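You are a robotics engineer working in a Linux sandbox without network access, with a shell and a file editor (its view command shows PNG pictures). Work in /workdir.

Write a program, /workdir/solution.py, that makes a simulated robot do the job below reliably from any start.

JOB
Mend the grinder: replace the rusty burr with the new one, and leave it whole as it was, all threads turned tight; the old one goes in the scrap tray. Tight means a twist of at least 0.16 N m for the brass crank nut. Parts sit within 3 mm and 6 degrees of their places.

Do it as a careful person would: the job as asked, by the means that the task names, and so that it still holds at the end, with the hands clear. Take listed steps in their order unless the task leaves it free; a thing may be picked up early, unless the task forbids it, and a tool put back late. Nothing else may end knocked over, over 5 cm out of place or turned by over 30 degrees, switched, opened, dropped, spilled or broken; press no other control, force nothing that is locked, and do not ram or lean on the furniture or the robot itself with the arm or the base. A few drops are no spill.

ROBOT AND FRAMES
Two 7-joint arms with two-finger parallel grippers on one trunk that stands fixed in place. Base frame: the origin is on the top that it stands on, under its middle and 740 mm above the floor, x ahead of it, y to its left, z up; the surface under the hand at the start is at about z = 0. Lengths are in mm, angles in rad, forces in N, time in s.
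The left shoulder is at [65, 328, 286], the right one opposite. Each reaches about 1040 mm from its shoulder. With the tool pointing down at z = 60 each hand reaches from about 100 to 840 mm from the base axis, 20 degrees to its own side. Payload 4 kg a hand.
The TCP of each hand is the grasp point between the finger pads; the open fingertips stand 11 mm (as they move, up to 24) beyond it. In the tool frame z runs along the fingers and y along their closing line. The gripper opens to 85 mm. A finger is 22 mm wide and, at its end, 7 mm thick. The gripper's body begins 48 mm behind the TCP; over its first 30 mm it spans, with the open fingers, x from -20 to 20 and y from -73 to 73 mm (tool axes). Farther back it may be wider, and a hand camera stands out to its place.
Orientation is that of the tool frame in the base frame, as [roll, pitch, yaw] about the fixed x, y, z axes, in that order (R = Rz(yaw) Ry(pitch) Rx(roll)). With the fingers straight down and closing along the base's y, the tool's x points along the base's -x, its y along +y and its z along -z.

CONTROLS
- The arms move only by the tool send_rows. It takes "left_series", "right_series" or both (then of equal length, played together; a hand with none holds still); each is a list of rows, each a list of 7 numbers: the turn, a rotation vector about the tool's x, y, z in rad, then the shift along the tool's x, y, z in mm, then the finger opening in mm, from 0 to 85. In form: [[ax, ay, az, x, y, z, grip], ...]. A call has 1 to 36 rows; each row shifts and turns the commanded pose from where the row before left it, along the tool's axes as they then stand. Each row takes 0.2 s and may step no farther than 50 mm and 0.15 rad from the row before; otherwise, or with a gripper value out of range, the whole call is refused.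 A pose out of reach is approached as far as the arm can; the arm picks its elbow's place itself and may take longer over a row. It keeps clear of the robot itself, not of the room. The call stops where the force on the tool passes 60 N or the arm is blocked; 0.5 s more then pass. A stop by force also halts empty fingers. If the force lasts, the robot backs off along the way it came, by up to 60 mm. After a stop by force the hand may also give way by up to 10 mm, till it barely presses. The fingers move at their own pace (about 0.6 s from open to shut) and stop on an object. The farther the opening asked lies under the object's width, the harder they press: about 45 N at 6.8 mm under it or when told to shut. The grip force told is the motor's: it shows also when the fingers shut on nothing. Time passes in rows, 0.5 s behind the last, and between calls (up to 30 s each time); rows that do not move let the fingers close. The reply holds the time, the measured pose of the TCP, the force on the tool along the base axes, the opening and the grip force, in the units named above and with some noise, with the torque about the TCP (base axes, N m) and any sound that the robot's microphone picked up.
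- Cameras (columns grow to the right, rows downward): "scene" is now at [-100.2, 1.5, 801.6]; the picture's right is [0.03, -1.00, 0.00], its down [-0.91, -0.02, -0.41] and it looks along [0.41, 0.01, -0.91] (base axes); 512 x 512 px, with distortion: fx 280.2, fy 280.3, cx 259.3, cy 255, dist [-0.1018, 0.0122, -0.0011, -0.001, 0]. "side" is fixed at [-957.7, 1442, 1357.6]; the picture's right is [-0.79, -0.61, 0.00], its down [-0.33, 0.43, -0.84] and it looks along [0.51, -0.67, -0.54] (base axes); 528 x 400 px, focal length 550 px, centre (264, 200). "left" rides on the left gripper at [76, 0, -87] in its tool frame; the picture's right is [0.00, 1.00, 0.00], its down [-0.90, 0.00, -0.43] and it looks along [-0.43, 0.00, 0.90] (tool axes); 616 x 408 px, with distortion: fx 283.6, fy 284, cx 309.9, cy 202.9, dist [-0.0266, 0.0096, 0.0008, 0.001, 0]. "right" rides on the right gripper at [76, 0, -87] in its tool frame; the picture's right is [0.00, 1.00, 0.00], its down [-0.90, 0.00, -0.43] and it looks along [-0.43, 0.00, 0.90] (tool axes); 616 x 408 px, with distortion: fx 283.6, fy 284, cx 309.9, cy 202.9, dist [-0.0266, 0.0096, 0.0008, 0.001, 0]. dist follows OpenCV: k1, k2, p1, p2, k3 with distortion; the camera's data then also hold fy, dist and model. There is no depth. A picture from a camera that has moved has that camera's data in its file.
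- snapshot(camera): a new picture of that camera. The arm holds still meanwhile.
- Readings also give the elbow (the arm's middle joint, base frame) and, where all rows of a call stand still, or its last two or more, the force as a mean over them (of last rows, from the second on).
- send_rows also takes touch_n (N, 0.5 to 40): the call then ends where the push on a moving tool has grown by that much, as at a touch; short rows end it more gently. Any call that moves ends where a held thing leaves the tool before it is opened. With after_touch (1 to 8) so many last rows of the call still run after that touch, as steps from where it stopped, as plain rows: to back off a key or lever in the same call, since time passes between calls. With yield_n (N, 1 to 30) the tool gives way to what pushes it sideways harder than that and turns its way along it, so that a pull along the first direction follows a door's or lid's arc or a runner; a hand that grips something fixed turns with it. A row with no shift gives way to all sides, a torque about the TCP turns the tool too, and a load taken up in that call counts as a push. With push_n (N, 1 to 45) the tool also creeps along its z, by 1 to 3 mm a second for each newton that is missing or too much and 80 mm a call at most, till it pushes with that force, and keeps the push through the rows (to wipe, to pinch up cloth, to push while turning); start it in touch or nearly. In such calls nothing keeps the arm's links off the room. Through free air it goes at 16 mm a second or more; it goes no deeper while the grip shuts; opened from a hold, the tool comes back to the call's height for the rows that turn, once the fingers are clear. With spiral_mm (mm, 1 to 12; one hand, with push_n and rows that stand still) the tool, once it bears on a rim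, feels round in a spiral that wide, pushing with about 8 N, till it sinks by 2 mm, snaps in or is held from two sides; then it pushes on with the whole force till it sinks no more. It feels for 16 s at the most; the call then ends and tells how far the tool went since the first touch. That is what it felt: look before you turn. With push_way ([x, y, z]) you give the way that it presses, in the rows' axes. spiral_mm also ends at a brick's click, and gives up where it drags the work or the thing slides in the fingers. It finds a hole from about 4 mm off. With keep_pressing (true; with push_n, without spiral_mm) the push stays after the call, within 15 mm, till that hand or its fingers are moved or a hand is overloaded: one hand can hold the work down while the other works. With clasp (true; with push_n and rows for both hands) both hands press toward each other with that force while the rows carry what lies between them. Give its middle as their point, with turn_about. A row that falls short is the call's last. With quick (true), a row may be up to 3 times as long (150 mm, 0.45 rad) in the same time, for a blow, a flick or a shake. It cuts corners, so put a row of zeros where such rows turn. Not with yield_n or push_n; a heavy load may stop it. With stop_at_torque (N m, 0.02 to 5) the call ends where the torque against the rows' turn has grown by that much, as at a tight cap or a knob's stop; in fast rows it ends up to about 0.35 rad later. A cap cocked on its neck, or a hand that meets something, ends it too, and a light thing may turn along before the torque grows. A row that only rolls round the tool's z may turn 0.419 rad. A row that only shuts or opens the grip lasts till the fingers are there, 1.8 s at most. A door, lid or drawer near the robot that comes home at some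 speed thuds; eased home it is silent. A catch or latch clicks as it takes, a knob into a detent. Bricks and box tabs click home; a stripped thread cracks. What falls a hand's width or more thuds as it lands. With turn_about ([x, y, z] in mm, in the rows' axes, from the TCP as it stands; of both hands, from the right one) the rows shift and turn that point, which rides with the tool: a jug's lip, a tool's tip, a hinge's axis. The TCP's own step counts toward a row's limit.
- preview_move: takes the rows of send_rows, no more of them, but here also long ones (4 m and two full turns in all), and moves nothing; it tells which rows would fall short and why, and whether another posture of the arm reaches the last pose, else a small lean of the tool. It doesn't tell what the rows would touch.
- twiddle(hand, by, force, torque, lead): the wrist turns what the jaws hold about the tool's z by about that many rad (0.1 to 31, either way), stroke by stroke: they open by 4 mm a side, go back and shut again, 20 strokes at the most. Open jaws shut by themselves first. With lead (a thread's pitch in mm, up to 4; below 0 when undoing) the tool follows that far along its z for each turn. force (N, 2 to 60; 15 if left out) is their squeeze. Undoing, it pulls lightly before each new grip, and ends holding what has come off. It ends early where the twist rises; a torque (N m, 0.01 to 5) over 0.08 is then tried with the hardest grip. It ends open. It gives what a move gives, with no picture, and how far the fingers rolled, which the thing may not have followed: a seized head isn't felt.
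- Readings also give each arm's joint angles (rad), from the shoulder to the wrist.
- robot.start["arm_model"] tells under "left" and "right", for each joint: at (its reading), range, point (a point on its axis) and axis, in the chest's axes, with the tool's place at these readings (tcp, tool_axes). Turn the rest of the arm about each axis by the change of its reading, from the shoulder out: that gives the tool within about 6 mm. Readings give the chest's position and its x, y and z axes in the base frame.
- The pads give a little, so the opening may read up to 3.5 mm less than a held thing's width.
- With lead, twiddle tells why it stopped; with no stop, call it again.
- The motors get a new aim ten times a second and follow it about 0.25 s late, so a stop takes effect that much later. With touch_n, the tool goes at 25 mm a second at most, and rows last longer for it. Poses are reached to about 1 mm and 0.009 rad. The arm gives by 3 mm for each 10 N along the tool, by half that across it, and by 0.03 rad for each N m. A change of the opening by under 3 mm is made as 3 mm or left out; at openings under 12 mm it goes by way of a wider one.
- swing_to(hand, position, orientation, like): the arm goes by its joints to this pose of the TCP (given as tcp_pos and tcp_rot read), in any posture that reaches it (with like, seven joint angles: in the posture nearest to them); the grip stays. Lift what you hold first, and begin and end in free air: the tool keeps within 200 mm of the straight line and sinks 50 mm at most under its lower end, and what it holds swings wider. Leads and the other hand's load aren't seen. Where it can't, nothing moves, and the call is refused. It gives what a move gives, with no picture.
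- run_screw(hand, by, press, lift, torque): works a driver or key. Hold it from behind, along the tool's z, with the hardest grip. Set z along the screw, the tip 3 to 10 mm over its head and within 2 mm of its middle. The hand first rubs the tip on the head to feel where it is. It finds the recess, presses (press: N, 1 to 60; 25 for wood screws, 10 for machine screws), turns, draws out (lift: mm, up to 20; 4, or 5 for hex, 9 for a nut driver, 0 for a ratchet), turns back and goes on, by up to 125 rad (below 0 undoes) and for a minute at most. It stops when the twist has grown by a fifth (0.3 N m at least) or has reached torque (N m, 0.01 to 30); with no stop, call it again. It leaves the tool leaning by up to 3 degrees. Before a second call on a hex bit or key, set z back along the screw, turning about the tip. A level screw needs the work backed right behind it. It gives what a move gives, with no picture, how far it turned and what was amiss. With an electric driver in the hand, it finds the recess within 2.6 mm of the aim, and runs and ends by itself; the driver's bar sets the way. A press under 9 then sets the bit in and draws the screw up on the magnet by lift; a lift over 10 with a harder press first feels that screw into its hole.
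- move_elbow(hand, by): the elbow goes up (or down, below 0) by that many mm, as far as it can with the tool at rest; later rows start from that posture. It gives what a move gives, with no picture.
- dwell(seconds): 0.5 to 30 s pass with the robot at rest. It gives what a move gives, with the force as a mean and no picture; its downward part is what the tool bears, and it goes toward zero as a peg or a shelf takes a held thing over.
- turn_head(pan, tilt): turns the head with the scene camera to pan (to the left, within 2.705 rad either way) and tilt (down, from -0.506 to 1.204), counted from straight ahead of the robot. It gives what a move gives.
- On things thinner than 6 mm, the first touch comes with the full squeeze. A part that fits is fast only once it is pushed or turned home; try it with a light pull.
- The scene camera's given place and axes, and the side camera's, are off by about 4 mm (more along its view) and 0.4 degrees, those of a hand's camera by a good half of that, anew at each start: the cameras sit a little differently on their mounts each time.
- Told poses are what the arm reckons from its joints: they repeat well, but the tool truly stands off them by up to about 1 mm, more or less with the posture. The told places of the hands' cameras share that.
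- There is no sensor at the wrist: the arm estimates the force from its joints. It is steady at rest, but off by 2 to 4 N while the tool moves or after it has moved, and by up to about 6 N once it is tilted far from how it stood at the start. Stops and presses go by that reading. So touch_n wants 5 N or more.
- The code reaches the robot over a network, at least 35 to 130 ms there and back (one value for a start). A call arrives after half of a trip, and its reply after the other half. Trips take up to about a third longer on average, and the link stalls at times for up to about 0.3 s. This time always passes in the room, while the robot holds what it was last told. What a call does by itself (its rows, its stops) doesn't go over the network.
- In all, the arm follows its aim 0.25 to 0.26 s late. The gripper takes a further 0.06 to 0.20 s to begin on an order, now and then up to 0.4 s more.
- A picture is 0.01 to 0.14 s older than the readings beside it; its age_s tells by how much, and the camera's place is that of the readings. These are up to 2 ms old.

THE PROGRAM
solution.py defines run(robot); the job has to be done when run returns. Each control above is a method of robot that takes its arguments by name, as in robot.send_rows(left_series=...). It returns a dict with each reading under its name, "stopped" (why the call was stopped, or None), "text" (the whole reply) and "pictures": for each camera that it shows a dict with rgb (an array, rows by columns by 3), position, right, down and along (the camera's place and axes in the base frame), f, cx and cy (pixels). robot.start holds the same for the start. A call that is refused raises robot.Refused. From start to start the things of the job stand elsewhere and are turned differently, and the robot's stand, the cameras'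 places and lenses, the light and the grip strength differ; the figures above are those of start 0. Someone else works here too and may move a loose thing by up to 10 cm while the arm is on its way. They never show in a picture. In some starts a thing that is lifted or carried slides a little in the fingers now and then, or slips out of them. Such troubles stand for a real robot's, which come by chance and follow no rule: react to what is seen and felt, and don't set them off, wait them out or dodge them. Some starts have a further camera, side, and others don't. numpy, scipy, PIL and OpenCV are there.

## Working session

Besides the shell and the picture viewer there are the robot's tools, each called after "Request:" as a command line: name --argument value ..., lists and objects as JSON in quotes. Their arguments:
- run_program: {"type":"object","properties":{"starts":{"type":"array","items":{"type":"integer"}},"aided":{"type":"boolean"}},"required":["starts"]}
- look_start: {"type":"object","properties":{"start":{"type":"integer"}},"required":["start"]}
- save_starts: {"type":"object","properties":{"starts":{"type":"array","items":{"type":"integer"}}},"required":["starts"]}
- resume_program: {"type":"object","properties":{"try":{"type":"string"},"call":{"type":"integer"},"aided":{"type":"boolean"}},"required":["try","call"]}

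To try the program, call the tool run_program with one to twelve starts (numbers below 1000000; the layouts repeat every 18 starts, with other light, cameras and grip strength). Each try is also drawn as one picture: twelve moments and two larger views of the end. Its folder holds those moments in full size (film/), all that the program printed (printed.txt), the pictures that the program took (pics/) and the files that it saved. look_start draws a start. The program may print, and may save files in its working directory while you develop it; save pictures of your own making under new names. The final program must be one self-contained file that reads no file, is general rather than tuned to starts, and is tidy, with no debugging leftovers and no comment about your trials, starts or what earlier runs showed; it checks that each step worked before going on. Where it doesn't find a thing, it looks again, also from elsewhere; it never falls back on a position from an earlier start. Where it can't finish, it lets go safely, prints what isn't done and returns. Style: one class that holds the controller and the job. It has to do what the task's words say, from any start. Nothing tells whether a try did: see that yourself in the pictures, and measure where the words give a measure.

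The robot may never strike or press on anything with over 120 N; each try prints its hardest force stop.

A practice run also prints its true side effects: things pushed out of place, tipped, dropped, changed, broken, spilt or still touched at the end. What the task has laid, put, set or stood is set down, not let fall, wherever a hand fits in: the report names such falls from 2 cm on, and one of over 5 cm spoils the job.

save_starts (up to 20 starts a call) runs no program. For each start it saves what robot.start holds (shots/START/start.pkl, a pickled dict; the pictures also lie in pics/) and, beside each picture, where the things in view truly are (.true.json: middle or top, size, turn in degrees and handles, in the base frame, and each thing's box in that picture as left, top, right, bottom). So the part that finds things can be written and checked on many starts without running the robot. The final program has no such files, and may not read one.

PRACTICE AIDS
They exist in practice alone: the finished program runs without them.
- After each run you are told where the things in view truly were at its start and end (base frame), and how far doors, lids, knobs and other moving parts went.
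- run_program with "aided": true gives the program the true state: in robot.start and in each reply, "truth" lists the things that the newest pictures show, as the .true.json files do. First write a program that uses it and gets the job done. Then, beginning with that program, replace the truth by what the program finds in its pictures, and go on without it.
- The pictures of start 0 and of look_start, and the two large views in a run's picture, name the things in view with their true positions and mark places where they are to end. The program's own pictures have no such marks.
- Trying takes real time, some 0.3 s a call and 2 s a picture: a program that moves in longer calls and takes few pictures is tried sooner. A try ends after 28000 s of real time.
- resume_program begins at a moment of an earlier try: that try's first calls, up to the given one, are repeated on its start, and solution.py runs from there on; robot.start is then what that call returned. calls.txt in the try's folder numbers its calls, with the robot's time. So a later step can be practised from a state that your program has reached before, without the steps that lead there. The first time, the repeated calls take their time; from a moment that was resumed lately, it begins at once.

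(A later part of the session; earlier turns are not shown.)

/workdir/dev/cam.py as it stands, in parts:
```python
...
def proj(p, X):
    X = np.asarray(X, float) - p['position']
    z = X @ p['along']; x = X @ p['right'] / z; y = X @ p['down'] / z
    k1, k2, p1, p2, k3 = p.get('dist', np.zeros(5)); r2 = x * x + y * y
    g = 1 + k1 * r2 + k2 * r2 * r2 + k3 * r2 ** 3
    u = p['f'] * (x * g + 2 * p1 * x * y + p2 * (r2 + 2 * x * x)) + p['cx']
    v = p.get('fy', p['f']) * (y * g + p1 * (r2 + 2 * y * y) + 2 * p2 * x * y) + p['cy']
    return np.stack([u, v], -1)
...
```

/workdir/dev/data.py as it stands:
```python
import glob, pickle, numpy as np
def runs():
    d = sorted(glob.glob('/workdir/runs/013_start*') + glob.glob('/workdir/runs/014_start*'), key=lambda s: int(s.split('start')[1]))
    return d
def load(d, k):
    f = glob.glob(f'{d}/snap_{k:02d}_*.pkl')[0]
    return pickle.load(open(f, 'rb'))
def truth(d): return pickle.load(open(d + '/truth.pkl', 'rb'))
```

```bash
cd /workdir
python3 - <<'EOF'
import sys; sys.path.insert(0,'dev')
from data import *; from cam import *; import cv2
np.set_printoptions(precision=2,suppress=True,linewidth=200)
def feat(p):
    I=np.log(cv2.GaussianBlur(p['rgb'].astype(np.float32),(0,0),0.8)+8)
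    return np.stack([I[...,1],I[...,0]-I[...,1],I[...,2]-I[...,1]],-1)
def samp(F,p,X):
    uv=np.round(proj(p,X)).astype(int); ok=(uv[:,0]>=0)&(uv[:,0]<F.shape[1])&(uv[:,1]>=0)&(uv[:,1]<F.shape[0])
    return np.median(F[uv[ok,1],uv[ok,0]],0) if ok.any() else np.full(3,np.nan)
def ring(c,r,z): a=np.arange(24)*np.pi/12; return np.c_[c[0]+r*np.cos(a),c[1]+r*np.sin(a),np.full(24,z)]
for k in (0,5):
  S={}
  for d in runs():
    p=load(d,k)[0]; t=truth(d); F=feat(p); G=t['spice grinder body']['centre']; y=np.radians(t['spice grinder body']['yaw'])
    w=samp(F,p,np.r_[ring(G,170,0),ring(G,200,0)]); S.setdefault('woodabs',[]).append(w); S.setdefault('median',[]).append(np.median(F.reshape(-1,3),0)-w)
    for n,X in dict(plate=ring(G,50,72),nut=ring(G,9,173),rim=ring(G,27.5,138),knob=ring([G[0]+72*np.cos(y),G[1]+72*np.sin(y)],4,178),burr=ring(t['new burr']['centre'],14,20),tray=ring(t['scrap tray']['centre'],25,5),leaf=ring(t['spice grinder leaflet']['centre'],40,150)).items():
        S.setdefault(n,[]).append(samp(F,p,X)-w)
  print('view',k)
  for n,v in S.items(): v=np.array(v); print('  %-8s'%n,np.nanmin(v,0),np.nanmedian(v,0),np.nanmax(v,0))
EOF
```

```text
Traceback (most recent call last):
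  File "<stdin>", line 16, in <module>
KeyError: 'spice grinder leaflet'
```

```bash
cd /workdir; python3 - <<'EOF'
import sys; sys.path.insert(0,'dev')
from data import *; from cam import *; import cv2
np.set_printoptions(precision=2,suppress=True,linewidth=200)
def feat(p):
    I=np.log(cv2.GaussianBlur(p['rgb'].astype(np.float32),(0,0),0.8)+8)
    return np.stack([I[...,1],I[...,0]-I[...,1],I[...,2]-I[...,1]],-1)
def samp(F,p,X):
    uv=np.round(proj(p,X)).astype(int); ok=(uv[:,0]>=0)&(uv[:,0]<F.shape[1])&(uv[:,1]>=0)&(uv[:,1]<F.shape[0])
    return np.median(F[uv[ok,1],uv[ok,0]],0) if ok.any() else np.full(3,np.nan)
def ring(c,r,z): a=np.arange(24)*np.pi/12; return np.c_[c[0]+r*np.cos(a),c[1]+r*np.sin(a),np.full(24,z)]
for k in (0,5):
  S={}
  for d in runs():
    p=load(d,k)[0]; t=truth(d); F=feat(p); G=t['spice grinder body']['centre']; y=np.radians(t['spice grinder body']['yaw'])
    w=samp(F,p,np.r_[ring(G,170,0),ring(G,200,0)]); S.setdefault('woodabs',[]).append(w); S.setdefault('median',[]).append(np.median(F.reshape(-1,3),0)-w)
    for n,X in dict(plate=ring(G,50,72),nut=ring(G,9,173),rim=ring(G,27.5,138),knob=ring([G[0]+72*np.cos(y),G[1]+72*np.sin(y)],4,178),burr=ring(t['new burr']['centre'],14,20),tray=ring(t['scrap tray']['centre'],25,5)).items():
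        S.setdefault(n,[]).append(samp(F,p,X)-w)
    if k==0: print(d[-2:], t.get('spice grinder leaflet',{}).get('centre'),t.get('spice grinder leaflet',{}).get('yaw'),end='; ')
  print('\nview',k)
  for n,v in S.items(): v=np.array(v); print('  %-8s'%n,np.nanmin(v,0),np.nanmedian(v,0),np.nanmax(v,0))
# feature maps of scene pictures
out=[]
for d in runs()[::3]:
    p=load(d,0)[0]; F=feat(p); t=truth(d); G=t['spice grinder body']['centre']; w=samp(F,p,np.r_[ring(G,170,0),ring(G,200,0)]); F=F-w
    out.append(np.vstack([(128+F[60:400,100:400,c]*s).clip(0,255) for c,s in ((0,100),(1,250),(2,250))]).astype(np.uint8))
cv2.imwrite('/tmp/m1.png',np.hstack(out))
EOF
```

```text
18 [588.0, -113.0, 133.0] -78.0; 19 [780.0, 176.0, 133.0] -1.0; 20 [951.0, 195.0, 133.0] 9.0; 21 None None; 22 [730.0, 181.0, 133.0] 6.0; 23 [773.0, 287.0, 133.0] 3.0; 24 [611.0, 148.0, 133.0] -1.0; 25 [889.0, 163.0, 133.0] 1.0; 26 [672.0, 153.0, 133.0] -7.0; 27 None None; 28 [966.0, 141.0, 133.0] -7.0; 29 [638.0, 204.0, 133.0] 9.0; 30 [830.0, 240.0, 133.0] 6.0; 31 None None; 32 [565.0, -216.0, 133.0] -89.0; 33 [428.0, -198.0, 133.0] -163.0; 34 [792.0, 157.0, 133.0] -6.0; 35 [746.0, 251.0, 133.0] 17.0; 
view 0
  woodabs  [ 4.73  0.1  -0.32] [ 4.88  0.17 -0.28] [ 5.    0.21 -0.2 ]
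  median   [-0.2  -0.13  0.04] [-0.12 -0.11  0.07] [ 0.11 -0.1   0.17]
  plate    [-1.19 -0.12  0.19] [-1.13 -0.09  0.21] [-0.93 -0.06  0.24]
  nut      [-0.31 -0.02 -0.4 ] [-0.02  0.05 -0.29] [ 0.23  0.14 -0.18]
  rim      [-1.68  0.13 -0.27] [-0.89  0.27 -0.21] [-0.34  0.52 -0.09]
  knob     [-0.31  0.02 -0.49] [ 0.03  0.11 -0.25] [ 0.14  0.2  -0.07]
  burr     [-0.18 -0.14  0.13] [-0.01 -0.12  0.18] [ 0.15 -0.1   0.25]
  tray     [-1.21  0.55  0.08] [-0.89  0.89  0.13] [-0.42  1.14  0.24]

view 5
  woodabs  [ 4.88  0.08 -0.32] [ 4.98  0.15 -0.27] [ 5.27  0.23 -0.2 ]
  median   [-0.25 -0.04  0.01] [-0.19 -0.01  0.02] [-0.09 -0.    0.04]
  plate    [-1.01 -0.11  0.17] [-0.89 -0.07  0.19] [-0.78 -0.04  0.21]
  nut      [-0.18  0.08 -0.53] [-0.11  0.09 -0.47] [-0.    0.1  -0.43]
  rim      [-1.04  0.18 -0.47] [-0.82  0.34 -0.39] [-0.64  0.41 -0.15]
  knob     [-0.06  0.05 -0.36] [ 0.06  0.08 -0.27] [ 0.12  0.12 -0.22]
  burr     [-0.21 -0.13  0.1 ] [ 0.02 -0.11  0.19] [ 0.16 -0.08  0.22]
  tray     [-1.22  0.52  0.05] [-0.55  0.64  0.14] [-0.45  1.14  0.16]
```

View /tmp/m1.png

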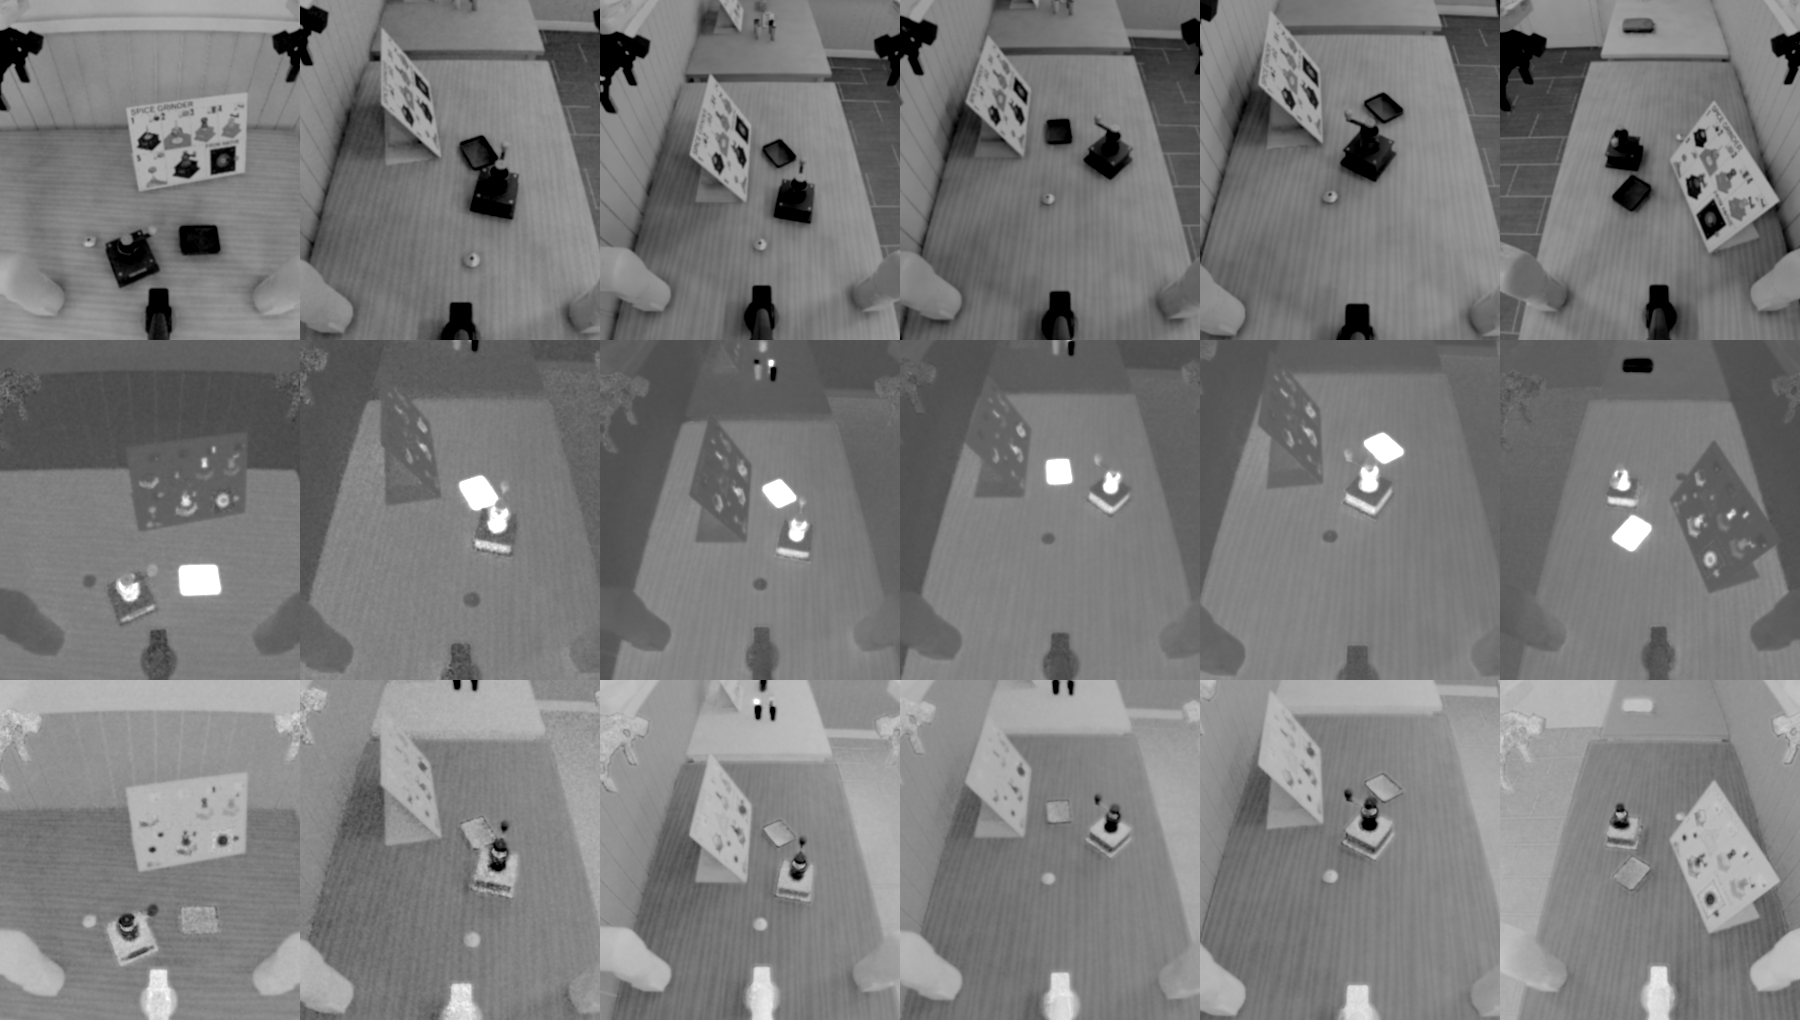

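```bash
cd /workdir; grep -h twiddle runs/003_start1/solution.py; mkdir -p src; cat > src/head.py <<'EOF'
"""Replace the rusty burr of a spice grinder with the new one, and put the grinder together again.

Lengths are in mm and angles in rad. A pose is a 4 x 4 matrix in the base frame; the origin of a
thing lies on its axis, at its foot.
"""
from types import SimpleNamespace

import cv2
import numpy as np
from scipy.optimize import least_squares
from scipy.spatial import cKDTree
from scipy.spatial.transform import Rotation

UP = np.array([0.0, 0.0, 1.0])


class Mender:
    """Controller and job."""

    class Failed(Exception):
        """A step could not be done."""

EOF
cat > src/geom.py <<'EOF'
    # ------------------------------------------------------------------ geometry

    @staticmethod
    def pose(place=(0, 0, 0), turn=(0, 0, 0)):
        matrix = np.eye(4)
        matrix[:3, :3] = Rotation.from_rotvec(turn).as_matrix()
        matrix[:3, 3] = place
        return matrix

    @staticmethod
    def apply(pose, points):
        return np.asarray(points, float) @ pose[:3, :3].T + pose[:3, 3]

    @staticmethod
    def yaw_of(pose):
        return np.arctan2(pose[1, 0], pose[0, 0])

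    @staticmethod
    def wrap(angle):
        return (angle + np.pi) % (2 * np.pi) - np.pi

    @staticmethod
    def ring(radius, z, x=0.0, y=0.0, count=48):
        angle = np.arange(count) * 2 * np.pi / count
        return np.column_stack([x + radius * np.cos(angle), y + radius * np.sin(angle), np.full(count, z)])

    @staticmethod
    def grid(*axes):
        return np.stack(np.meshgrid(*axes, indexing='ij'), -1).reshape(-1, len(axes)).astype(float)

    @staticmethod
    def ramp(value, zero, one):
        return np.clip((value - zero) / (one - zero), 0, 1)

EOF
cat > src/models.py <<'EOF'
    def build_shapes(self):
        """Each thing as convex solids, closed lines on its upper faces, and probes of its colours."""
        ring, grid = self.ring, self.grid

        def lathe(*profile, x=0.0):
            return np.vstack([ring(radius, z, x) for radius, z in profile])

        def rounded(half_x, half_y, radius, z):
            corner = ring(radius, z, count=24)
            return corner + np.sign(corner.round(6)) * [half_x - radius, half_y - radius, 0]

        def shape(solids, lines, probes, halo, turns=1, period=2 * np.pi):
            return SimpleNamespace(solids=solids, lines=lines, probes=probes, halo=halo,
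                                   yaws=np.arange(turns) * period / turns)

        screws = [ring(3.7, 72.6, x, y, 16) for x, y in grid([-48, 48], [-48, 48])]
        burr = [lathe((21.5, 0), (22, 1), (22, 11), (12, 22))], [ring(5.7, 22)]
        face = grid(np.linspace(-195, 195, 9), np.linspace(0.06, 0.94, 6))
        border = np.vstack([grid([-235, 235], np.linspace(0.1, 0.9, 5)), grid(np.linspace(-190, 190, 7), [-0.07, 1.08])])
        face, border = (np.column_stack([p[:, 0], 150 * p[:, 1] - 96, 265 * p[:, 1]]) for p in (face, border))
        return {
            'body': shape([grid([-60, 60], [-60, 60], [66, 72])], screws,
                          [('dark', ring(54, 72, count=16)), ('dark', ring(42, 72, count=12))], (50, 135), 30, np.pi / 2),
            'nut': shape([lathe((14.4, 5), (15, 5.6), (15, 14.4), (14.4, 15))], [ring(4.4, 15)],
                         [('brass', ring(8, 10, count=10))], (10, 24)),
            'crank': shape([lathe((11.5, 0), (11.5, 13)), grid([8, 72], [-6.5, 6.5], [0, 5]),
                            lathe((9, 12), (12, 18), (12, 32), (10.5, 36.5), (7, 39.3), (3, 40), x=72)], [ring(4.6, 13)],
                           [('brass', ring(6, 28, 72, count=8)), ('dark', grid(np.arange(-6, 40, 5), [-3, 3], [5])),
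                            ('wood', grid([20, 30, 40], [-17, 17], [3])), ('wood', ring(22, 6, count=12)[3:10])], None, 60),
            'hopper': shape([lathe((25.5, 0), (29, 52), (29, 66))], [ring(26, 66)],
                            [('copper', np.vstack([ring(17, z, count=8) for z in (15, 33, 52)]))], (33, 54)),
            'new burr': shape(*burr, [('steel', ring(14, 11, count=12))], (11, 34)),
            'old burr': shape(*burr, [('rust', ring(14, 11, count=12))], (11, 34)),
            'tray': shape([np.vstack([rounded(62, 47, 10, 0), rounded(65, 50, 12, 21)])], [],
                          [('red', grid(np.linspace(-56, 56, 5), np.linspace(-41, 41, 4), [14]))], (11, 98), 18, np.pi),
            'leaflet': shape([np.vstack([grid([-210, 210], [-96, 96], [0]), grid([-210, 210], [54], [265])])], [],
                             [('paper', face), ('no paper', border)], None, 36),
        }

EOF
cat > src/vision.py <<'EOF'
    # ------------------------------------------------------------------ pictures

    def develop(self, picture, tool=None, opening=None):
        """A picture with its camera, its gradients and how much each pixel looks like each material."""
        rgb = picture['rgb'].astype(np.float32)
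        soft = cv2.GaussianBlur(rgb, (0, 0), 0.8)
        camera = self.pose(picture['position'])
        camera[:3, :3] = np.column_stack([picture['right'], picture['down'], picture['along']])
        view = SimpleNamespace(
            told=camera, camera=camera if tool is None else camera @ self.mount, tool=tool,
            focal=np.array([picture['f'], picture.get('fy', picture['f'])]),
            middle=np.array([picture['cx'], picture['cy']]), lens=picture.get('dist', np.zeros(5)),
            slopes=[cv2.Sobel(soft, cv2.CV_32F, *order) / 8 for order in ((1, 0), (0, 1))],
            clear=np.ones(rgb.shape[:2], np.float32))
        if tool is not None:
            for finger in self.fingers(opening):
                self.paint(view, view.clear, self.apply(tool, finger), 0)
            view.clear = cv2.erode(view.clear, np.ones((7, 7)))
        level = np.log(soft + 8)
        tone = np.dstack([level[..., 1], level[..., 0] - level[..., 1], level[..., 2] - level[..., 1]])
        if self.wood is None:
            ahead = self.grid(np.arange(150, 650, 10), np.arange(-250, 250, 10), [0])
            self.wood = np.median(self.pick(tone, self.project(view, ahead)), 0)
        wood, pixels = self.wood, tone[::3, ::3].reshape(-1, 3)
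        for width in (0.13, 0.09, 0.06):
            alike = pixels[(np.abs(pixels - wood) < [0.7, width, 1.3 * width]).all(1)]
            wood = np.median(alike, 0) if len(alike) > 300 else wood
        view.maps = self.materials(*np.moveaxis(tone - wood, -1, 0))
        return view

    def materials(self, light, red, blue):
        """Likeness to each material, from brightness and colour relative to the table's wood."""
        ramp = self.ramp
        grey = ramp(blue - red, 0.12, 0.22) * ramp(red, 0.06, 0)
        paper = grey * ramp(blue, 0.1, 0.15) * ramp(light, -0.4, -0.2)
        return {
            'wood': ramp(np.abs(red), 0.1, 0.06) * ramp(np.abs(blue), 0.15, 0.1) * ramp(light, -0.8, -0.6),
            'dark': ramp(light, -0.45, -0.7) * ramp(red, 0.25, 0.1),
            'steel': grey * ramp(light, -0.75, -0.5),
            'brass': ramp(blue, -0.09, -0.18) * ramp(red, 0.3, 0.2) * ramp(light, -0.9, -0.6),
            'copper': ramp(red, 0.12, 0.22) * ramp(blue, 0.14, 0.06),
            'rust': ramp(red, 0.15, 0.28) * ramp(blue, 0.06, -0.02),
            'red': ramp(red, 0.25, 0.42) * ramp(blue, -0.08, 0),
            'paper': paper, 'no paper': 1 - paper,
        }

    def fingers(self, opening):
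        """Both fingers with their links, as solids in the tool frame."""
        gap, tip = opening / 2, self.fingertip(opening)
        finger = np.vstack([self.grid([-11, 11], [gap, gap + 8], [tip]), self.grid([-11, 11], [gap], [tip - 38]),
                            self.grid([-14, 14], [gap + 22], [tip - 30])])
        links = np.vstack([self.grid([-20, 20], [gap + 3, gap + 28], [tip - 45]), self.grid([-20, 20], [12, 73], [-62])])
        return [solid * [1, side, 1] for solid in (finger, links) for side in (1, -1)]

    @staticmethod
    def fingertip(opening):
        """How far the fingertips stand beyond the TCP."""
        return np.sqrt(57.15 ** 2 - (opening / 2 - 5.9) ** 2) - 33.15

    @staticmethod
    def project(view, points, camera=None):
        camera = view.camera if camera is None else camera
        local = (points - camera[:3, 3]) @ camera[:3, :3]
        depth = np.maximum(local[..., 2], 1.0)
        x, y = np.clip(local[..., 0] / depth, -4, 4), np.clip(local[..., 1] / depth, -4, 4)
        k1, k2, p1, p2, k3 = view.lens
        r2 = x * x + y * y
        gain = 1 + r2 * (k1 + r2 * (k2 + r2 * k3))
        bent = np.stack([x * gain + 2 * p1 * x * y + p2 * (r2 + 2 * x * x),
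                         y * gain + 2 * p2 * x * y + p1 * (r2 + 2 * y * y)], -1)
        return bent * view.focal + view.middle

    @staticmethod
    def pick(image, pixels):
        """The image's values at the nearest pixels, zero outside it."""
        column, row = np.moveaxis(np.rint(pixels).astype(int), -1, 0)
        inside = (column >= 0) & (column < image.shape[1]) & (row >= 0) & (row < image.shape[0])
        values = image[row * inside, column * inside]
        values[~inside] = 0
        return values

    def paint(self, view, image, solid, value):
        pixels = np.clip(self.project(view, solid), -2000, 2000)
        cv2.fillConvexPoly(image, cv2.convexHull(np.rint(pixels).astype(np.int32)), value)

    def mask(self, view, names):
        """Where the view is hidden neither by the fingers nor by these things."""
        clear = np.ones_like(view.clear)
        for name in names:
            for solid in self.shapes[name].solids:
                self.paint(view, clear, self.apply(self.at[name], solid), 0)
        return view.clear * cv2.erode(clear, np.ones((5, 5)))

    def likeness(self, view, name, places, yaw, z, clear):
        """How well the colours fit a thing that stands at each of the places, from 0 to 1."""
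        shape, turn = self.shapes[name], self.pose((0, 0, z), yaw * UP)
        groups = [(view.maps[material], places[:, None] + self.apply(turn, points)) for material, points in shape.probes]
        if shape.halo:
            height, radius = shape.halo
            middles = places + (z + height) * UP
            ray = middles - view.camera[:3, 3]
            ray /= np.linalg.norm(ray, axis=1, keepdims=True)
            across = np.cross(ray, view.camera[:3, 0])
            across /= np.linalg.norm(across, axis=1, keepdims=True)
            around = self.ring(radius, 0, count=16)[:, :2] @ np.stack([across, np.cross(ray, across)], 1)
            groups.append((1 - view.maps[shape.probes[0][0]], middles[:, None] + around))
        score = 1.0
        for image, points in groups:
            pixels = self.project(view, points)
            seen = self.pick(clear, pixels)
            score = score * (self.pick(image, pixels) * seen).sum(1) / np.maximum(seen.sum(1), 0.7 * seen.shape[1])
        return score

    def spot(self, view, name, places, step, z=0.0, clear=None):
        """The most likely pose of a thing among the places, by its colours, and how well they fit."""
        clear = view.clear if clear is None else clear
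        yaws = self.shapes[name].yaws if name != 'body' else np.zeros(1)
        spread = yaws[1] if len(yaws) > 1 else 0.0
        for _ in range(3):
            scores = np.array([self.likeness(view, name, places, yaw, z, clear) for yaw in yaws])
            turn, place = np.unravel_index(scores.argmax(), scores.shape)
            best, yaw = places[place], yaws[turn]
            good = (scores[turn] > scores.max() - 0.02) & (np.linalg.norm(places - best, axis=1) < 4 * step)
            best = places[good].mean(0)
            step, spread = step / 2, spread / 2
            places = best + self.grid(np.arange(-4, 5), np.arange(-4, 5), [0]) * step
            yaws = np.unique(yaw + spread * np.arange(-2, 3))
        return self.pose(best + z * UP, yaw * UP), scores.max()

    def outline(self, view, name, pose, clear):
        """Points on a thing's visible edges, in its own frame, and the edges' normals in the picture."""
        shape = self.shapes[name]
        hulls = []
        for solid in shape.solids:
            pixels = self.project(view, self.apply(pose, solid)).astype(np.float32)
            order = cv2.convexHull(pixels, returnPoints=False)[:, 0]
            hulls.append((solid[order], pixels[order]))
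        from_above = (view.camera[:3, 3] - pose[:3, 3]) @ pose[:3, 2] > 0
        loops = [corners for corners, _ in hulls] + shape.lines * int(from_above)
        points, normals = [], []
        for index, corners in enumerate(loops):
            corners = np.vstack([corners, corners[:1]])
            pixels = self.project(view, self.apply(pose, corners))
            run = np.r_[0, np.cumsum(np.linalg.norm(np.diff(pixels, axis=0), axis=1))]
            marks = np.linspace(0, run[-1], int(np.clip(run[-1] / 4, 16, 60)), endpoint=False) + 0.3
            before, here, after = (np.column_stack([np.interp(marks + shift, run, axis) for axis in corners.T])
                                   for shift in (-0.3, 0, 0.3))
            pixels = self.project(view, self.apply(pose, here))
            along = self.project(view, self.apply(pose, after)) - self.project(view, self.apply(pose, before))
            keep = self.pick(clear, pixels) > 0
            for other, (_, hull) in enumerate(hulls):
                if index < len(hulls) and other != index:
                    keep &= [cv2.pointPolygonTest(hull, tuple(pixel), True) < -1.5 for pixel in pixels]
            points.append(here[keep])
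            normals.append((along[:, ::-1] * [1, -1] / (np.linalg.norm(along, axis=1, keepdims=True) + 1e-9))[keep])
        return np.vstack(points), np.vstack(normals)

    @staticmethod
    def contrast(view, pixels, normals):
        """The strength of edges with these normals at these pixels (points by trials by 2)."""
        gx, gy = (cv2.remap(slope, pixels.astype(np.float32), None, cv2.INTER_CUBIC) for slope in view.slopes)
        nx, ny = normals[:, 0, None, None], normals[:, 1, None, None]
        across, along = np.linalg.norm(gx * nx + gy * ny, axis=-1), np.linalg.norm(gx * ny - gy * nx, axis=-1)
        return np.maximum(across - 0.5 * along, 0)

    def shift_onto_edges(self, view, name, poses, reach, clear):
        """The pose, among these shifted level by up to reach, whose outline best lies on edges."""
        steps = np.linspace(-reach, reach, 2 * int(min(reach / 0.7, 14)) + 1)
        shifts = self.grid(steps, steps, [0])
        best = (0.0, poses[0])
        for pose in poses:
            points, normals = self.outline(view, name, pose, clear)
            if len(points) >= 12:
                strength = self.contrast(view, self.project(view, self.apply(pose, points)[:, None] + shifts), normals)
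                support = (strength / (strength + 8)).mean(0)
                if support.max() > best[0]:
                    best = (support.max(), self.pose(shifts[support.argmax()]) @ pose)
        return best[1]

    def edges(self, view, name, pose, width, clear):
        """The edges found within width pixels of a thing's outline: points, normals, pixels, weights."""
        points, normals = self.outline(view, name, pose, clear)
        if not len(points):
            return points, normals, normals, np.zeros(0)
        offsets = np.arange(-width, width + 0.01, 0.25)
        pixels = self.project(view, self.apply(pose, points))
        strength = self.contrast(view, pixels[:, None] + normals[:, None] * offsets[:, None], normals)
        peaks = strength * (strength >= np.roll(strength, 1, 1)) * (strength >= np.roll(strength, -1, 1))
        peaks[:, [0, -1]] = 0
        best = (peaks * np.exp(-(offsets / width) ** 2)).argmax(1)
        peak = peaks[np.arange(len(points)), best]
        return points, normals, pixels + normals * offsets[best, None], self.ramp(peak, 2, 8)

    def fit(self, sightings, spread, arrange):
        """Fit parameters, with priors of this spread, so that outlines lie on the pictures' edges.

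        sightings lists (view, name, mask); arrange(x) gives (camera, pose) for each of them.
        Returns the parameters and, for each sighting, the share of its outline that lies on an edge.
        """
        spread = np.array(spread, float)
        x = np.zeros(len(spread))

        def misses(x):
            return [((self.project(view, self.apply(pose, points), camera) - pixels) * normals).sum(1)
                    for (view, _, _), (camera, pose), (points, normals, pixels, _) in zip(sightings, arrange(x * spread), found)]

        for width, scale in ((4, 1.2), (3, 0.7), (2, 0.45), (2, 0.35)):
            found = []
            for (view, name, clear), (view.camera, pose) in zip(sightings, arrange(x * spread)):
                found.append(self.edges(view, name, pose, width, clear))
            weights = np.concatenate([each[3] for each in found])
            for _ in range(3):
                trust = np.sqrt(weights / (1 + (np.concatenate(misses(x)) / scale) ** 2))
                x = least_squares(lambda x: np.r_[np.concatenate(misses(x)) * trust, x], x, max_nfev=3).x
        shares = [(each[3] * (np.abs(miss) < 0.9)).sum() / max(len(miss), 24) for miss, each in zip(misses(x), found)]
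        return x * spread, shares

    def refine(self, view, name, pose, spread, clear=None):
        """A thing's pose from its edges; spread bounds its shifts and turns along and about its own axes."""
        clear = view.clear if clear is None else clear
        x, shares = self.fit([(view, name, clear)], spread, lambda x: [(view.camera, pose @ self.pose(x[:3], x[3:]))])
        return pose @ self.pose(x[:3], x[3:]), shares[0]

EOF
cat > dev/off.py <<'EOF'
import sys; sys.path.insert(0,'/workdir/dev')
from data import *
src=''.join(open(f'/workdir/src/{n}.py').read() for n in ('head','geom','models','vision'))
exec(src)
np.set_printoptions(precision=2,suppress=True,linewidth=200)
def new():
    m=Mender.__new__(Mender); m.shapes=m.build_shapes(); m.mount=np.eye(4); m.wood=None; m.at={}; return m
def dev(m,pr):
    p,r=pr
    if p['rgb'].shape[1]==512: return m.develop(p)
    h=min(('left','right'),key=lambda h:np.linalg.norm(np.array(r[h+'_tcp_pos'])-p['position']))
    T=m.pose(r[h+'_tcp_pos']); T[:3,:3]=Rotation.from_euler('xyz',r[h+'_tcp_rot']).as_matrix()
    v=m.develop(p,T,r[h+'_gripper_width']); v.rgb=p['rgb']; return v
def draw(m,v,items,centre=None,size=120,s=4,gam=0.7):
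    im=((v.rgb[:,:,::-1]/255.)**gam*255).astype(np.uint8); im=cv2.resize(im,None,fx=s,fy=s,interpolation=cv2.INTER_CUBIC)
    for n,T in items:
        P,N=m.outline(v,n,T,v.clear)
        for q in m.project(v,m.apply(T,P)): cv2.circle(im,tuple(np.rint((q+.5)*s-.5).astype(int)),1,(0,255,0),-1)
    if centre is not None:
        c=m.project(v,np.array(centre,float)); im=cv2.getRectSubPix(im,(size*s,size*s),tuple((c*s).tolist()))
    return im[::-1,::-1].copy()
def sheet(ims,cols,f='/tmp/m1.png'):
    ims=list(ims)
    while len(ims)%cols: ims.append(ims[0]*0)
    cv2.imwrite(f,np.vstack([np.hstack(ims[i:i+cols]) for i in range(0,len(ims),cols)]))
NAMES={'body':'spice grinder body','tray':'scrap tray','new burr':'new burr','leaflet':'spice grinder leaflet','nut':'brass crank nut','crank':'grinder crank','hopper':'copper hopper','old burr':'rusty burr'}
EOF
cat > dev/t1.py <<'EOF'
from off import *
import time
for d in runs():
    m=new(); t=truth(d); t0=time.time(); v=dev(m,load(d,0)); out=d[-2:]
    bare=m.grid(np.arange(0,1300,10),np.arange(-800,800,10),[0]); w=m.pick(v.maps['wood'],m.project(v,bare))>0.5
    img=cv2.morphologyEx(w.reshape(130,160).astype(np.uint8),cv2.MORPH_OPEN,np.ones((5,5)))
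    n,lab,st,_=cv2.connectedComponentsWithStats(img); big=(lab==1+st[1:,4].argmax()).ravel()
    hull=cv2.convexHull(bare[big,:2].astype(np.float32))
    def places(step,margin):
        P=m.grid(np.arange(60,1200,step),np.arange(-800,800,step),[0]); return P[[cv2.pointPolygonTest(hull,(p[0],p[1]),True)>margin for p in P]]
    for n,step,mar in (('leaflet',30,40),('body',16,50),('tray',20,40),('new burr',8,25)):
        T,s=m.spot(v,n,places(step,mar),step,clear=m.mask(v,['leaflet'] if n!='leaflet' else [])); m.at[n]=T
        tr=t.get(NAMES[n]); 
        out+=f" | {n[:4]} {s:.2f} "+(str(np.round(T[:2,3]-tr['centre'][:2]).astype(int)) if tr else str(T[:2,3]))
        if n in('leaflet','tray') and tr: out+=" %4.0f"%((np.degrees(m.yaw_of(T))-tr['yaw']+90)%180-90)
    print(out,'%.1fs'%(time.time()-t0))
EOF
cd dev; python3 t1.py
```

```text
        r = b.note(robot.twiddle(hand=h, by=-6.28, force=40, lead=-1.5)); b.show(h, 'tw'); b.text(h); b.tr('nut', 'crank', 'body')
18 | leaf 0.85 [-8  3]    0 | body 0.73 [4 8] | tray 1.00 [1 5]    4 | new  1.00 [-6  2] 0.5s
19 | leaf 0.64 [-30  -6]   28 | body 0.65 [-11   5] | tray 0.99 [-7  2]   -0 | new  1.00 [-11  -6] 0.4s
20 | leaf 0.65 [ 2 -5]    1 | body 0.94 [241 537] | tray 1.00 [12  4]   -8 | new  1.00 [10  0] 0.5s
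21 | leaf 0.75 [787.5 197.5] | body 0.65 [-5 -2] | tray 0.99 [ 1 -2]    8 | new  1.00 [ 0 -6] 0.4s
22 | leaf 0.82 [-2  2]   -1 | body 0.56 [ 2 16] | tray 0.82 [12 -4]   64 | new  1.00 [ 2 -3] 0.4s
23 | leaf 0.86 [17  6]   -0 | body 0.62 [-6 11] | tray 0.77 [-2  2]    4 | new  1.00 [ 3 -1] 0.4s
24 | leaf 0.71 [-34 -18]   28 | body 0.67 [-7 -6] | tray 0.98 [-18  -2]   79 | new  1.00 [-4 -8] 0.4s
25 | leaf 0.64 [ 5 -2]   -1 | body 0.63 [-5  9] | tray 1.00 [-2  2]   -4 | new  1.00 [ 0 -3] 0.5s
26 | leaf 0.77 [10  7]   -3 | body 0.59 [ 3 10] | tray 0.99 [5 4]   -5 | new  1.00 [4 0] 0.4s
27 | leaf 0.71 [840. 220.] | body 0.96 [ 96 550] | tray 0.86 [ 3 -3]    4 | new  1.00 [ 3 -4] 0.4s
28 | leaf 0.63 [-14  -2]   -0 | body 0.55 [-74  34] | tray 0.99 [-8  2]   -0 | new  1.00 [-6  1] 0.4s
29 | leaf 0.85 [7 1]    1 | body 0.71 [-64  21] | tray 1.00 [ 2 -2]   -6 | new  1.00 [ 3 -6] 0.4s
30 | leaf 0.81 [21 10]   -1 | body 0.80 [123 414] | tray 0.94 [20  7]    0 | new  1.00 [9 3] 0.5s
31 | leaf 0.65 [997.5 160. ] | body 0.72 [-70  12] | tray 1.00 [ 10 -10]   -4 | new  1.00 [ 5 -5] 0.4s
32 | leaf 0.87 [-10   5]    1 | body 0.72 [3 6] | tray 1.00 [-1  0]   -2 | new  1.00 [-7 -1] 0.4s
33 | leaf 0.83 [-4 -2]    3 | body 0.73 [-77 -27] | tray 1.00 [2 3]   -5 | new  0.89 [0 8] 0.5s
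34 | leaf 0.70 [-8 -1]    1 | body 0.68 [-10   8] | tray 1.00 [-8  8]    4 | new  1.00 [-5  2] 0.5s
35 | leaf 0.82 [18  8]    0 | body 0.84 [154 521] | tray 1.00 [20  5]   -5 | new  1.00 [13  2] 0.5s
```

```bash
cd /workdir; python3 - <<'EOF'
import re
s=open('src/models.py').read()
s=s.replace("""        return {
            'body'""","""        base = grid([-200, -100, 0, 100, 200], [-85, -30, 30, 85], [0])
        before = grid(np.linspace(-200, 200, 9), [-118], [0])
        rim = np.vstack([grid([-76, 76], [-40, 0, 40], [11]), grid([-52, 0, 52], [-61, 61], [11])])
        return {
            'body'""")
s=s.replace("[('paper', face), ('no paper', border)], None, 36)","[('paper', face), ('no paper', border), ('no wood', base), ('no paper', before)], None, 36)")
s=s.replace("np.linspace(-41, 41, 4), [14]))], (11, 98), 18, np.pi)","np.linspace(-41, 41, 4), [14])), ('no red', rim)],\n                          None, 12, np.pi)")
open('src/models.py','w').write(s)
s=open('src/vision.py').read()
s=s.replace("""        paper = grey * ramp(blue, 0.1, 0.15) * ramp(light, -0.4, -0.2)
        return {""","""        maps = {""")
s=s.replace("""            'paper': paper, 'no paper': 1 - paper,
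        }
""","""            'paper': grey * ramp(blue, 0.1, 0.15) * ramp(light, -0.4, -0.2),
        }
        return {**maps, **{'no ' + name: 1 - image for name, image in maps.items()}}
""")
s=s.replace("""        groups = [(view.maps[material], places[:, None] + self.apply(turn, points)) for material, points in shape.probes]
""","""        probes = shape.probes + [(material, points + self.SEAT[part] * UP) for part in ('hopper', 'nut')
                                 if name == 'body' and part in self.fitted for material, points in self.shapes[part].probes]
        groups = [(view.maps[material], places[:, None] + self.apply(turn, points)) for material, points in probes]
""")
s=s.replace("groups.append((1 - view.maps[shape.probes[0][0]], middles","groups.append((view.maps['no ' + shape.probes[0][0]], middles")
open('src/vision.py','w').write(s)
s=open('src/head.py').read()
s+="    SEAT = {'old burr': 75.0, 'new burr': 75.0, 'hopper': 72.0, 'crank': 145.0, 'nut': 158.0}\n\n"
open('src/head.py','w').write(s)
s=open('dev/off.py').read()
s=s.replace("m.at={};","m.at={}; m.fitted=['old burr','hopper','crank','nut'];")
open('dev/off.py','w').write(s)
s=open('dev/t1.py').read()
s=s.replace("('leaflet',30,40),('body',16,50),('tray',20,40)","('leaflet',20,40),('body',10,50),('tray',16,40)")
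open('dev/t1.py','w').write(s)
EOF
cd dev; python3 t1.py
```

```text
18 | leaf 0.86 [-6  0]    0 | body 0.55 [ 1 10] | tray 1.00 [2 4]   -1 | new  1.00 [-6  2] 1.1s
19 | leaf 0.71 [-6 -2]    1 | body 0.62 [-11   3] | tray 0.97 [2 1]   -6 | new  1.00 [-11  -6] 1.0s
20 | leaf 0.58 [32  7]   -2 | body 0.59 [11  3] | tray 0.99 [19  6]    1 | new  1.00 [10  0] 0.9s
21 | leaf 0.72 [790.  192.5] | body 0.56 [-2 -5] | tray 0.95 [ 0 -5]   -2 | new  1.00 [ 0 -6] 0.9s
22 | leaf 0.75 [20  4]   -1 | body 0.52 [2 4] | tray 0.89 [15  6]   -0 | new  1.00 [ 2 -3] 0.9s
23 | leaf 0.81 [17  3]   -0 | body 0.69 [-3  8] | tray 0.72 [ 2 24]  -45 | new  1.00 [ 3 -1] 1.0s
24 | leaf 0.80 [ 9 -6]   -2 | body 0.61 [-4 -6] | tray 1.00 [-2 -7]    3 | new  1.00 [-4 -8] 0.9s
25 | leaf 0.61 [16 -3]   -1 | body 0.58 [ 1 -2] | tray 1.00 [-1  0]   -2 | new  1.00 [ 0 -3] 1.0s
26 | leaf 0.72 [11  5]   -0 | body 0.55 [ 2 10] | tray 0.99 [4 4]    1 | new  1.00 [4 0] 0.9s
27 | leaf 0.81 [825.   236.67] | body 0.51 [4 0] | tray 0.96 [11  1]    4 | new  1.00 [ 3 -4] 1.0s
28 | leaf 0.55 [ 2 -1]   -0 | body 0.45 [-12   6] | tray 0.95 [5 0]   -0 | new  1.00 [-6  1] 0.9s
29 | leaf 0.78 [ 7 -3]    1 | body 0.60 [ 3 -2] | tray 0.99 [ 3 -1]    4 | new  1.00 [ 3 -6] 0.9s
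30 | leaf 0.63 [75 10]    2 | body 0.61 [10  8] | tray 0.90 [18  1]    6 | new  1.00 [9 3] 1.0s
31 | leaf 0.51 [1007.  163.] | body 0.57 [11 -4] | tray 0.94 [  6 -10]   -0 | new  1.00 [ 5 -5] 1.1s
32 | leaf 0.86 [-2 -1]   -1 | body 0.61 [-2  4] | tray 1.00 [0 0]   -1 | new  1.00 [-7 -1] 1.0s
33 | leaf 0.80 [7 8]    0 | body 0.54 [-2  0] | tray 1.00 [2 3]   -2 | new  0.84 [ 4 11] 1.0s
34 | leaf 0.65 [-2  3]    1 | body 0.61 [-6  8] | tray 0.94 [ 0 10]   -3 | new  1.00 [-5  2] 0.9s
35 | leaf 0.78 [29 14]    0 | body 0.55 [12  5] | tray 1.00 [27  5]    0 | new  1.00 [13  2] 1.0s
```

```bash
cd /workdir/dev; cat > t2.py <<'EOF'
from off import *
import time
def stack(m,B,yawc):
    m.at['body']=B
    for n in ('hopper','nut'): m.at[n]=B@m.pose((0,0,m.SEAT[n]))
    m.at['crank']=m.pose(B[:3,3]+145*UP,yawc*UP)@m.pose(turn=(0,0.07,0))
ims=[]
for d in runs():
    m=new(); t=truth(d); dev(m,load(d,0)); t0=time.time(); G=np.array(t[NAMES['body']]['centre'])*[1,1,0]; ty=np.radians(t[NAMES['body']]['yaw'])
    V=[dev(m,load(d,k)) for k in range(1,6)]; v=V[0]
    P=G+[30,-20,0]+m.grid(np.arange(-120,121,6),np.arange(-120,121,6),[0])
    B,s=m.spot(v,'body',P,6); e0=B[:2,3]-G[:2]
    B=m.shift_onto_edges(v,'body',[B@m.pose(turn=y*UP) for y in m.shapes['body'].yaws],12,v.clear)
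    B,sh=m.refine(v,'body',B,[5,5,3,0.01,0.01,0.1]); e1=B[:3,3]-G
    B=m.pose(B[:3,3]*[1,1,0],m.yaw_of(B)*UP)
    stack(m,B,ty)
    S=[]
    for v in V: S+=[(v,'body',m.mask(v,['hopper','nut','crank'])),(v,'nut',m.mask(v,[]))]
    def arrange(x):
        b=B@m.pose(x[6:9],x[9]*UP); mo=m.pose(x[:3],x[3:6])
        return [(v.told@mo,b if n=='body' else b@m.pose((0,0,158+x[10]))) for v,n,_ in S]
    x,shs=m.fit(S,[3,3,3,.006,.006,.006,5,5,.3,.05,.3],arrange)
    print(d[-2:],'%.2f'%s,e0,'%.2f'%sh,e1,'| mount',x[:3],x[3:6]*1000,'G',(B@m.pose(x[6:9]))[:3,3]-G,'%.1f'%((np.degrees(m.yaw_of(B)+x[9]-ty)+45)%90-45),'%.2f'%x[10],np.array(shs),'%.1fs'%(time.time()-t0))
    A=arrange(x); stack(m,A[0][1],ty)
    if len(ims)<6: ims.append(draw(m,V[len(ims)%3+1],[(n,m.at[n]) for n in ('body','nut','hopper','crank')],G+110*UP,210,3))
sheet(ims,3)
EOF
python3 t2.py
```

```text
Traceback (most recent call last):
  File "/workdir/dev/t2.py", line 10, in <module>
    V=[dev(m,load(d,k)) for k in range(1,6)]; v=V[0]
       ~~~^^^^^^^^^^^^^
  File "/workdir/dev/off.py", line 11, in dev
    h=min(('left','right'),key=lambda h:np.linalg.norm(np.array(r[h+'_tcp_pos'])-p['position']))
  File "/workdir/dev/off.py", line 11, in <lambda>
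    h=min(('left','right'),key=lambda h:np.linalg.norm(np.array(r[h+'_tcp_pos'])-p['position']))
                                                                ~^^^^^^^^^^^^^^
KeyError: 'left_tcp_pos'
```

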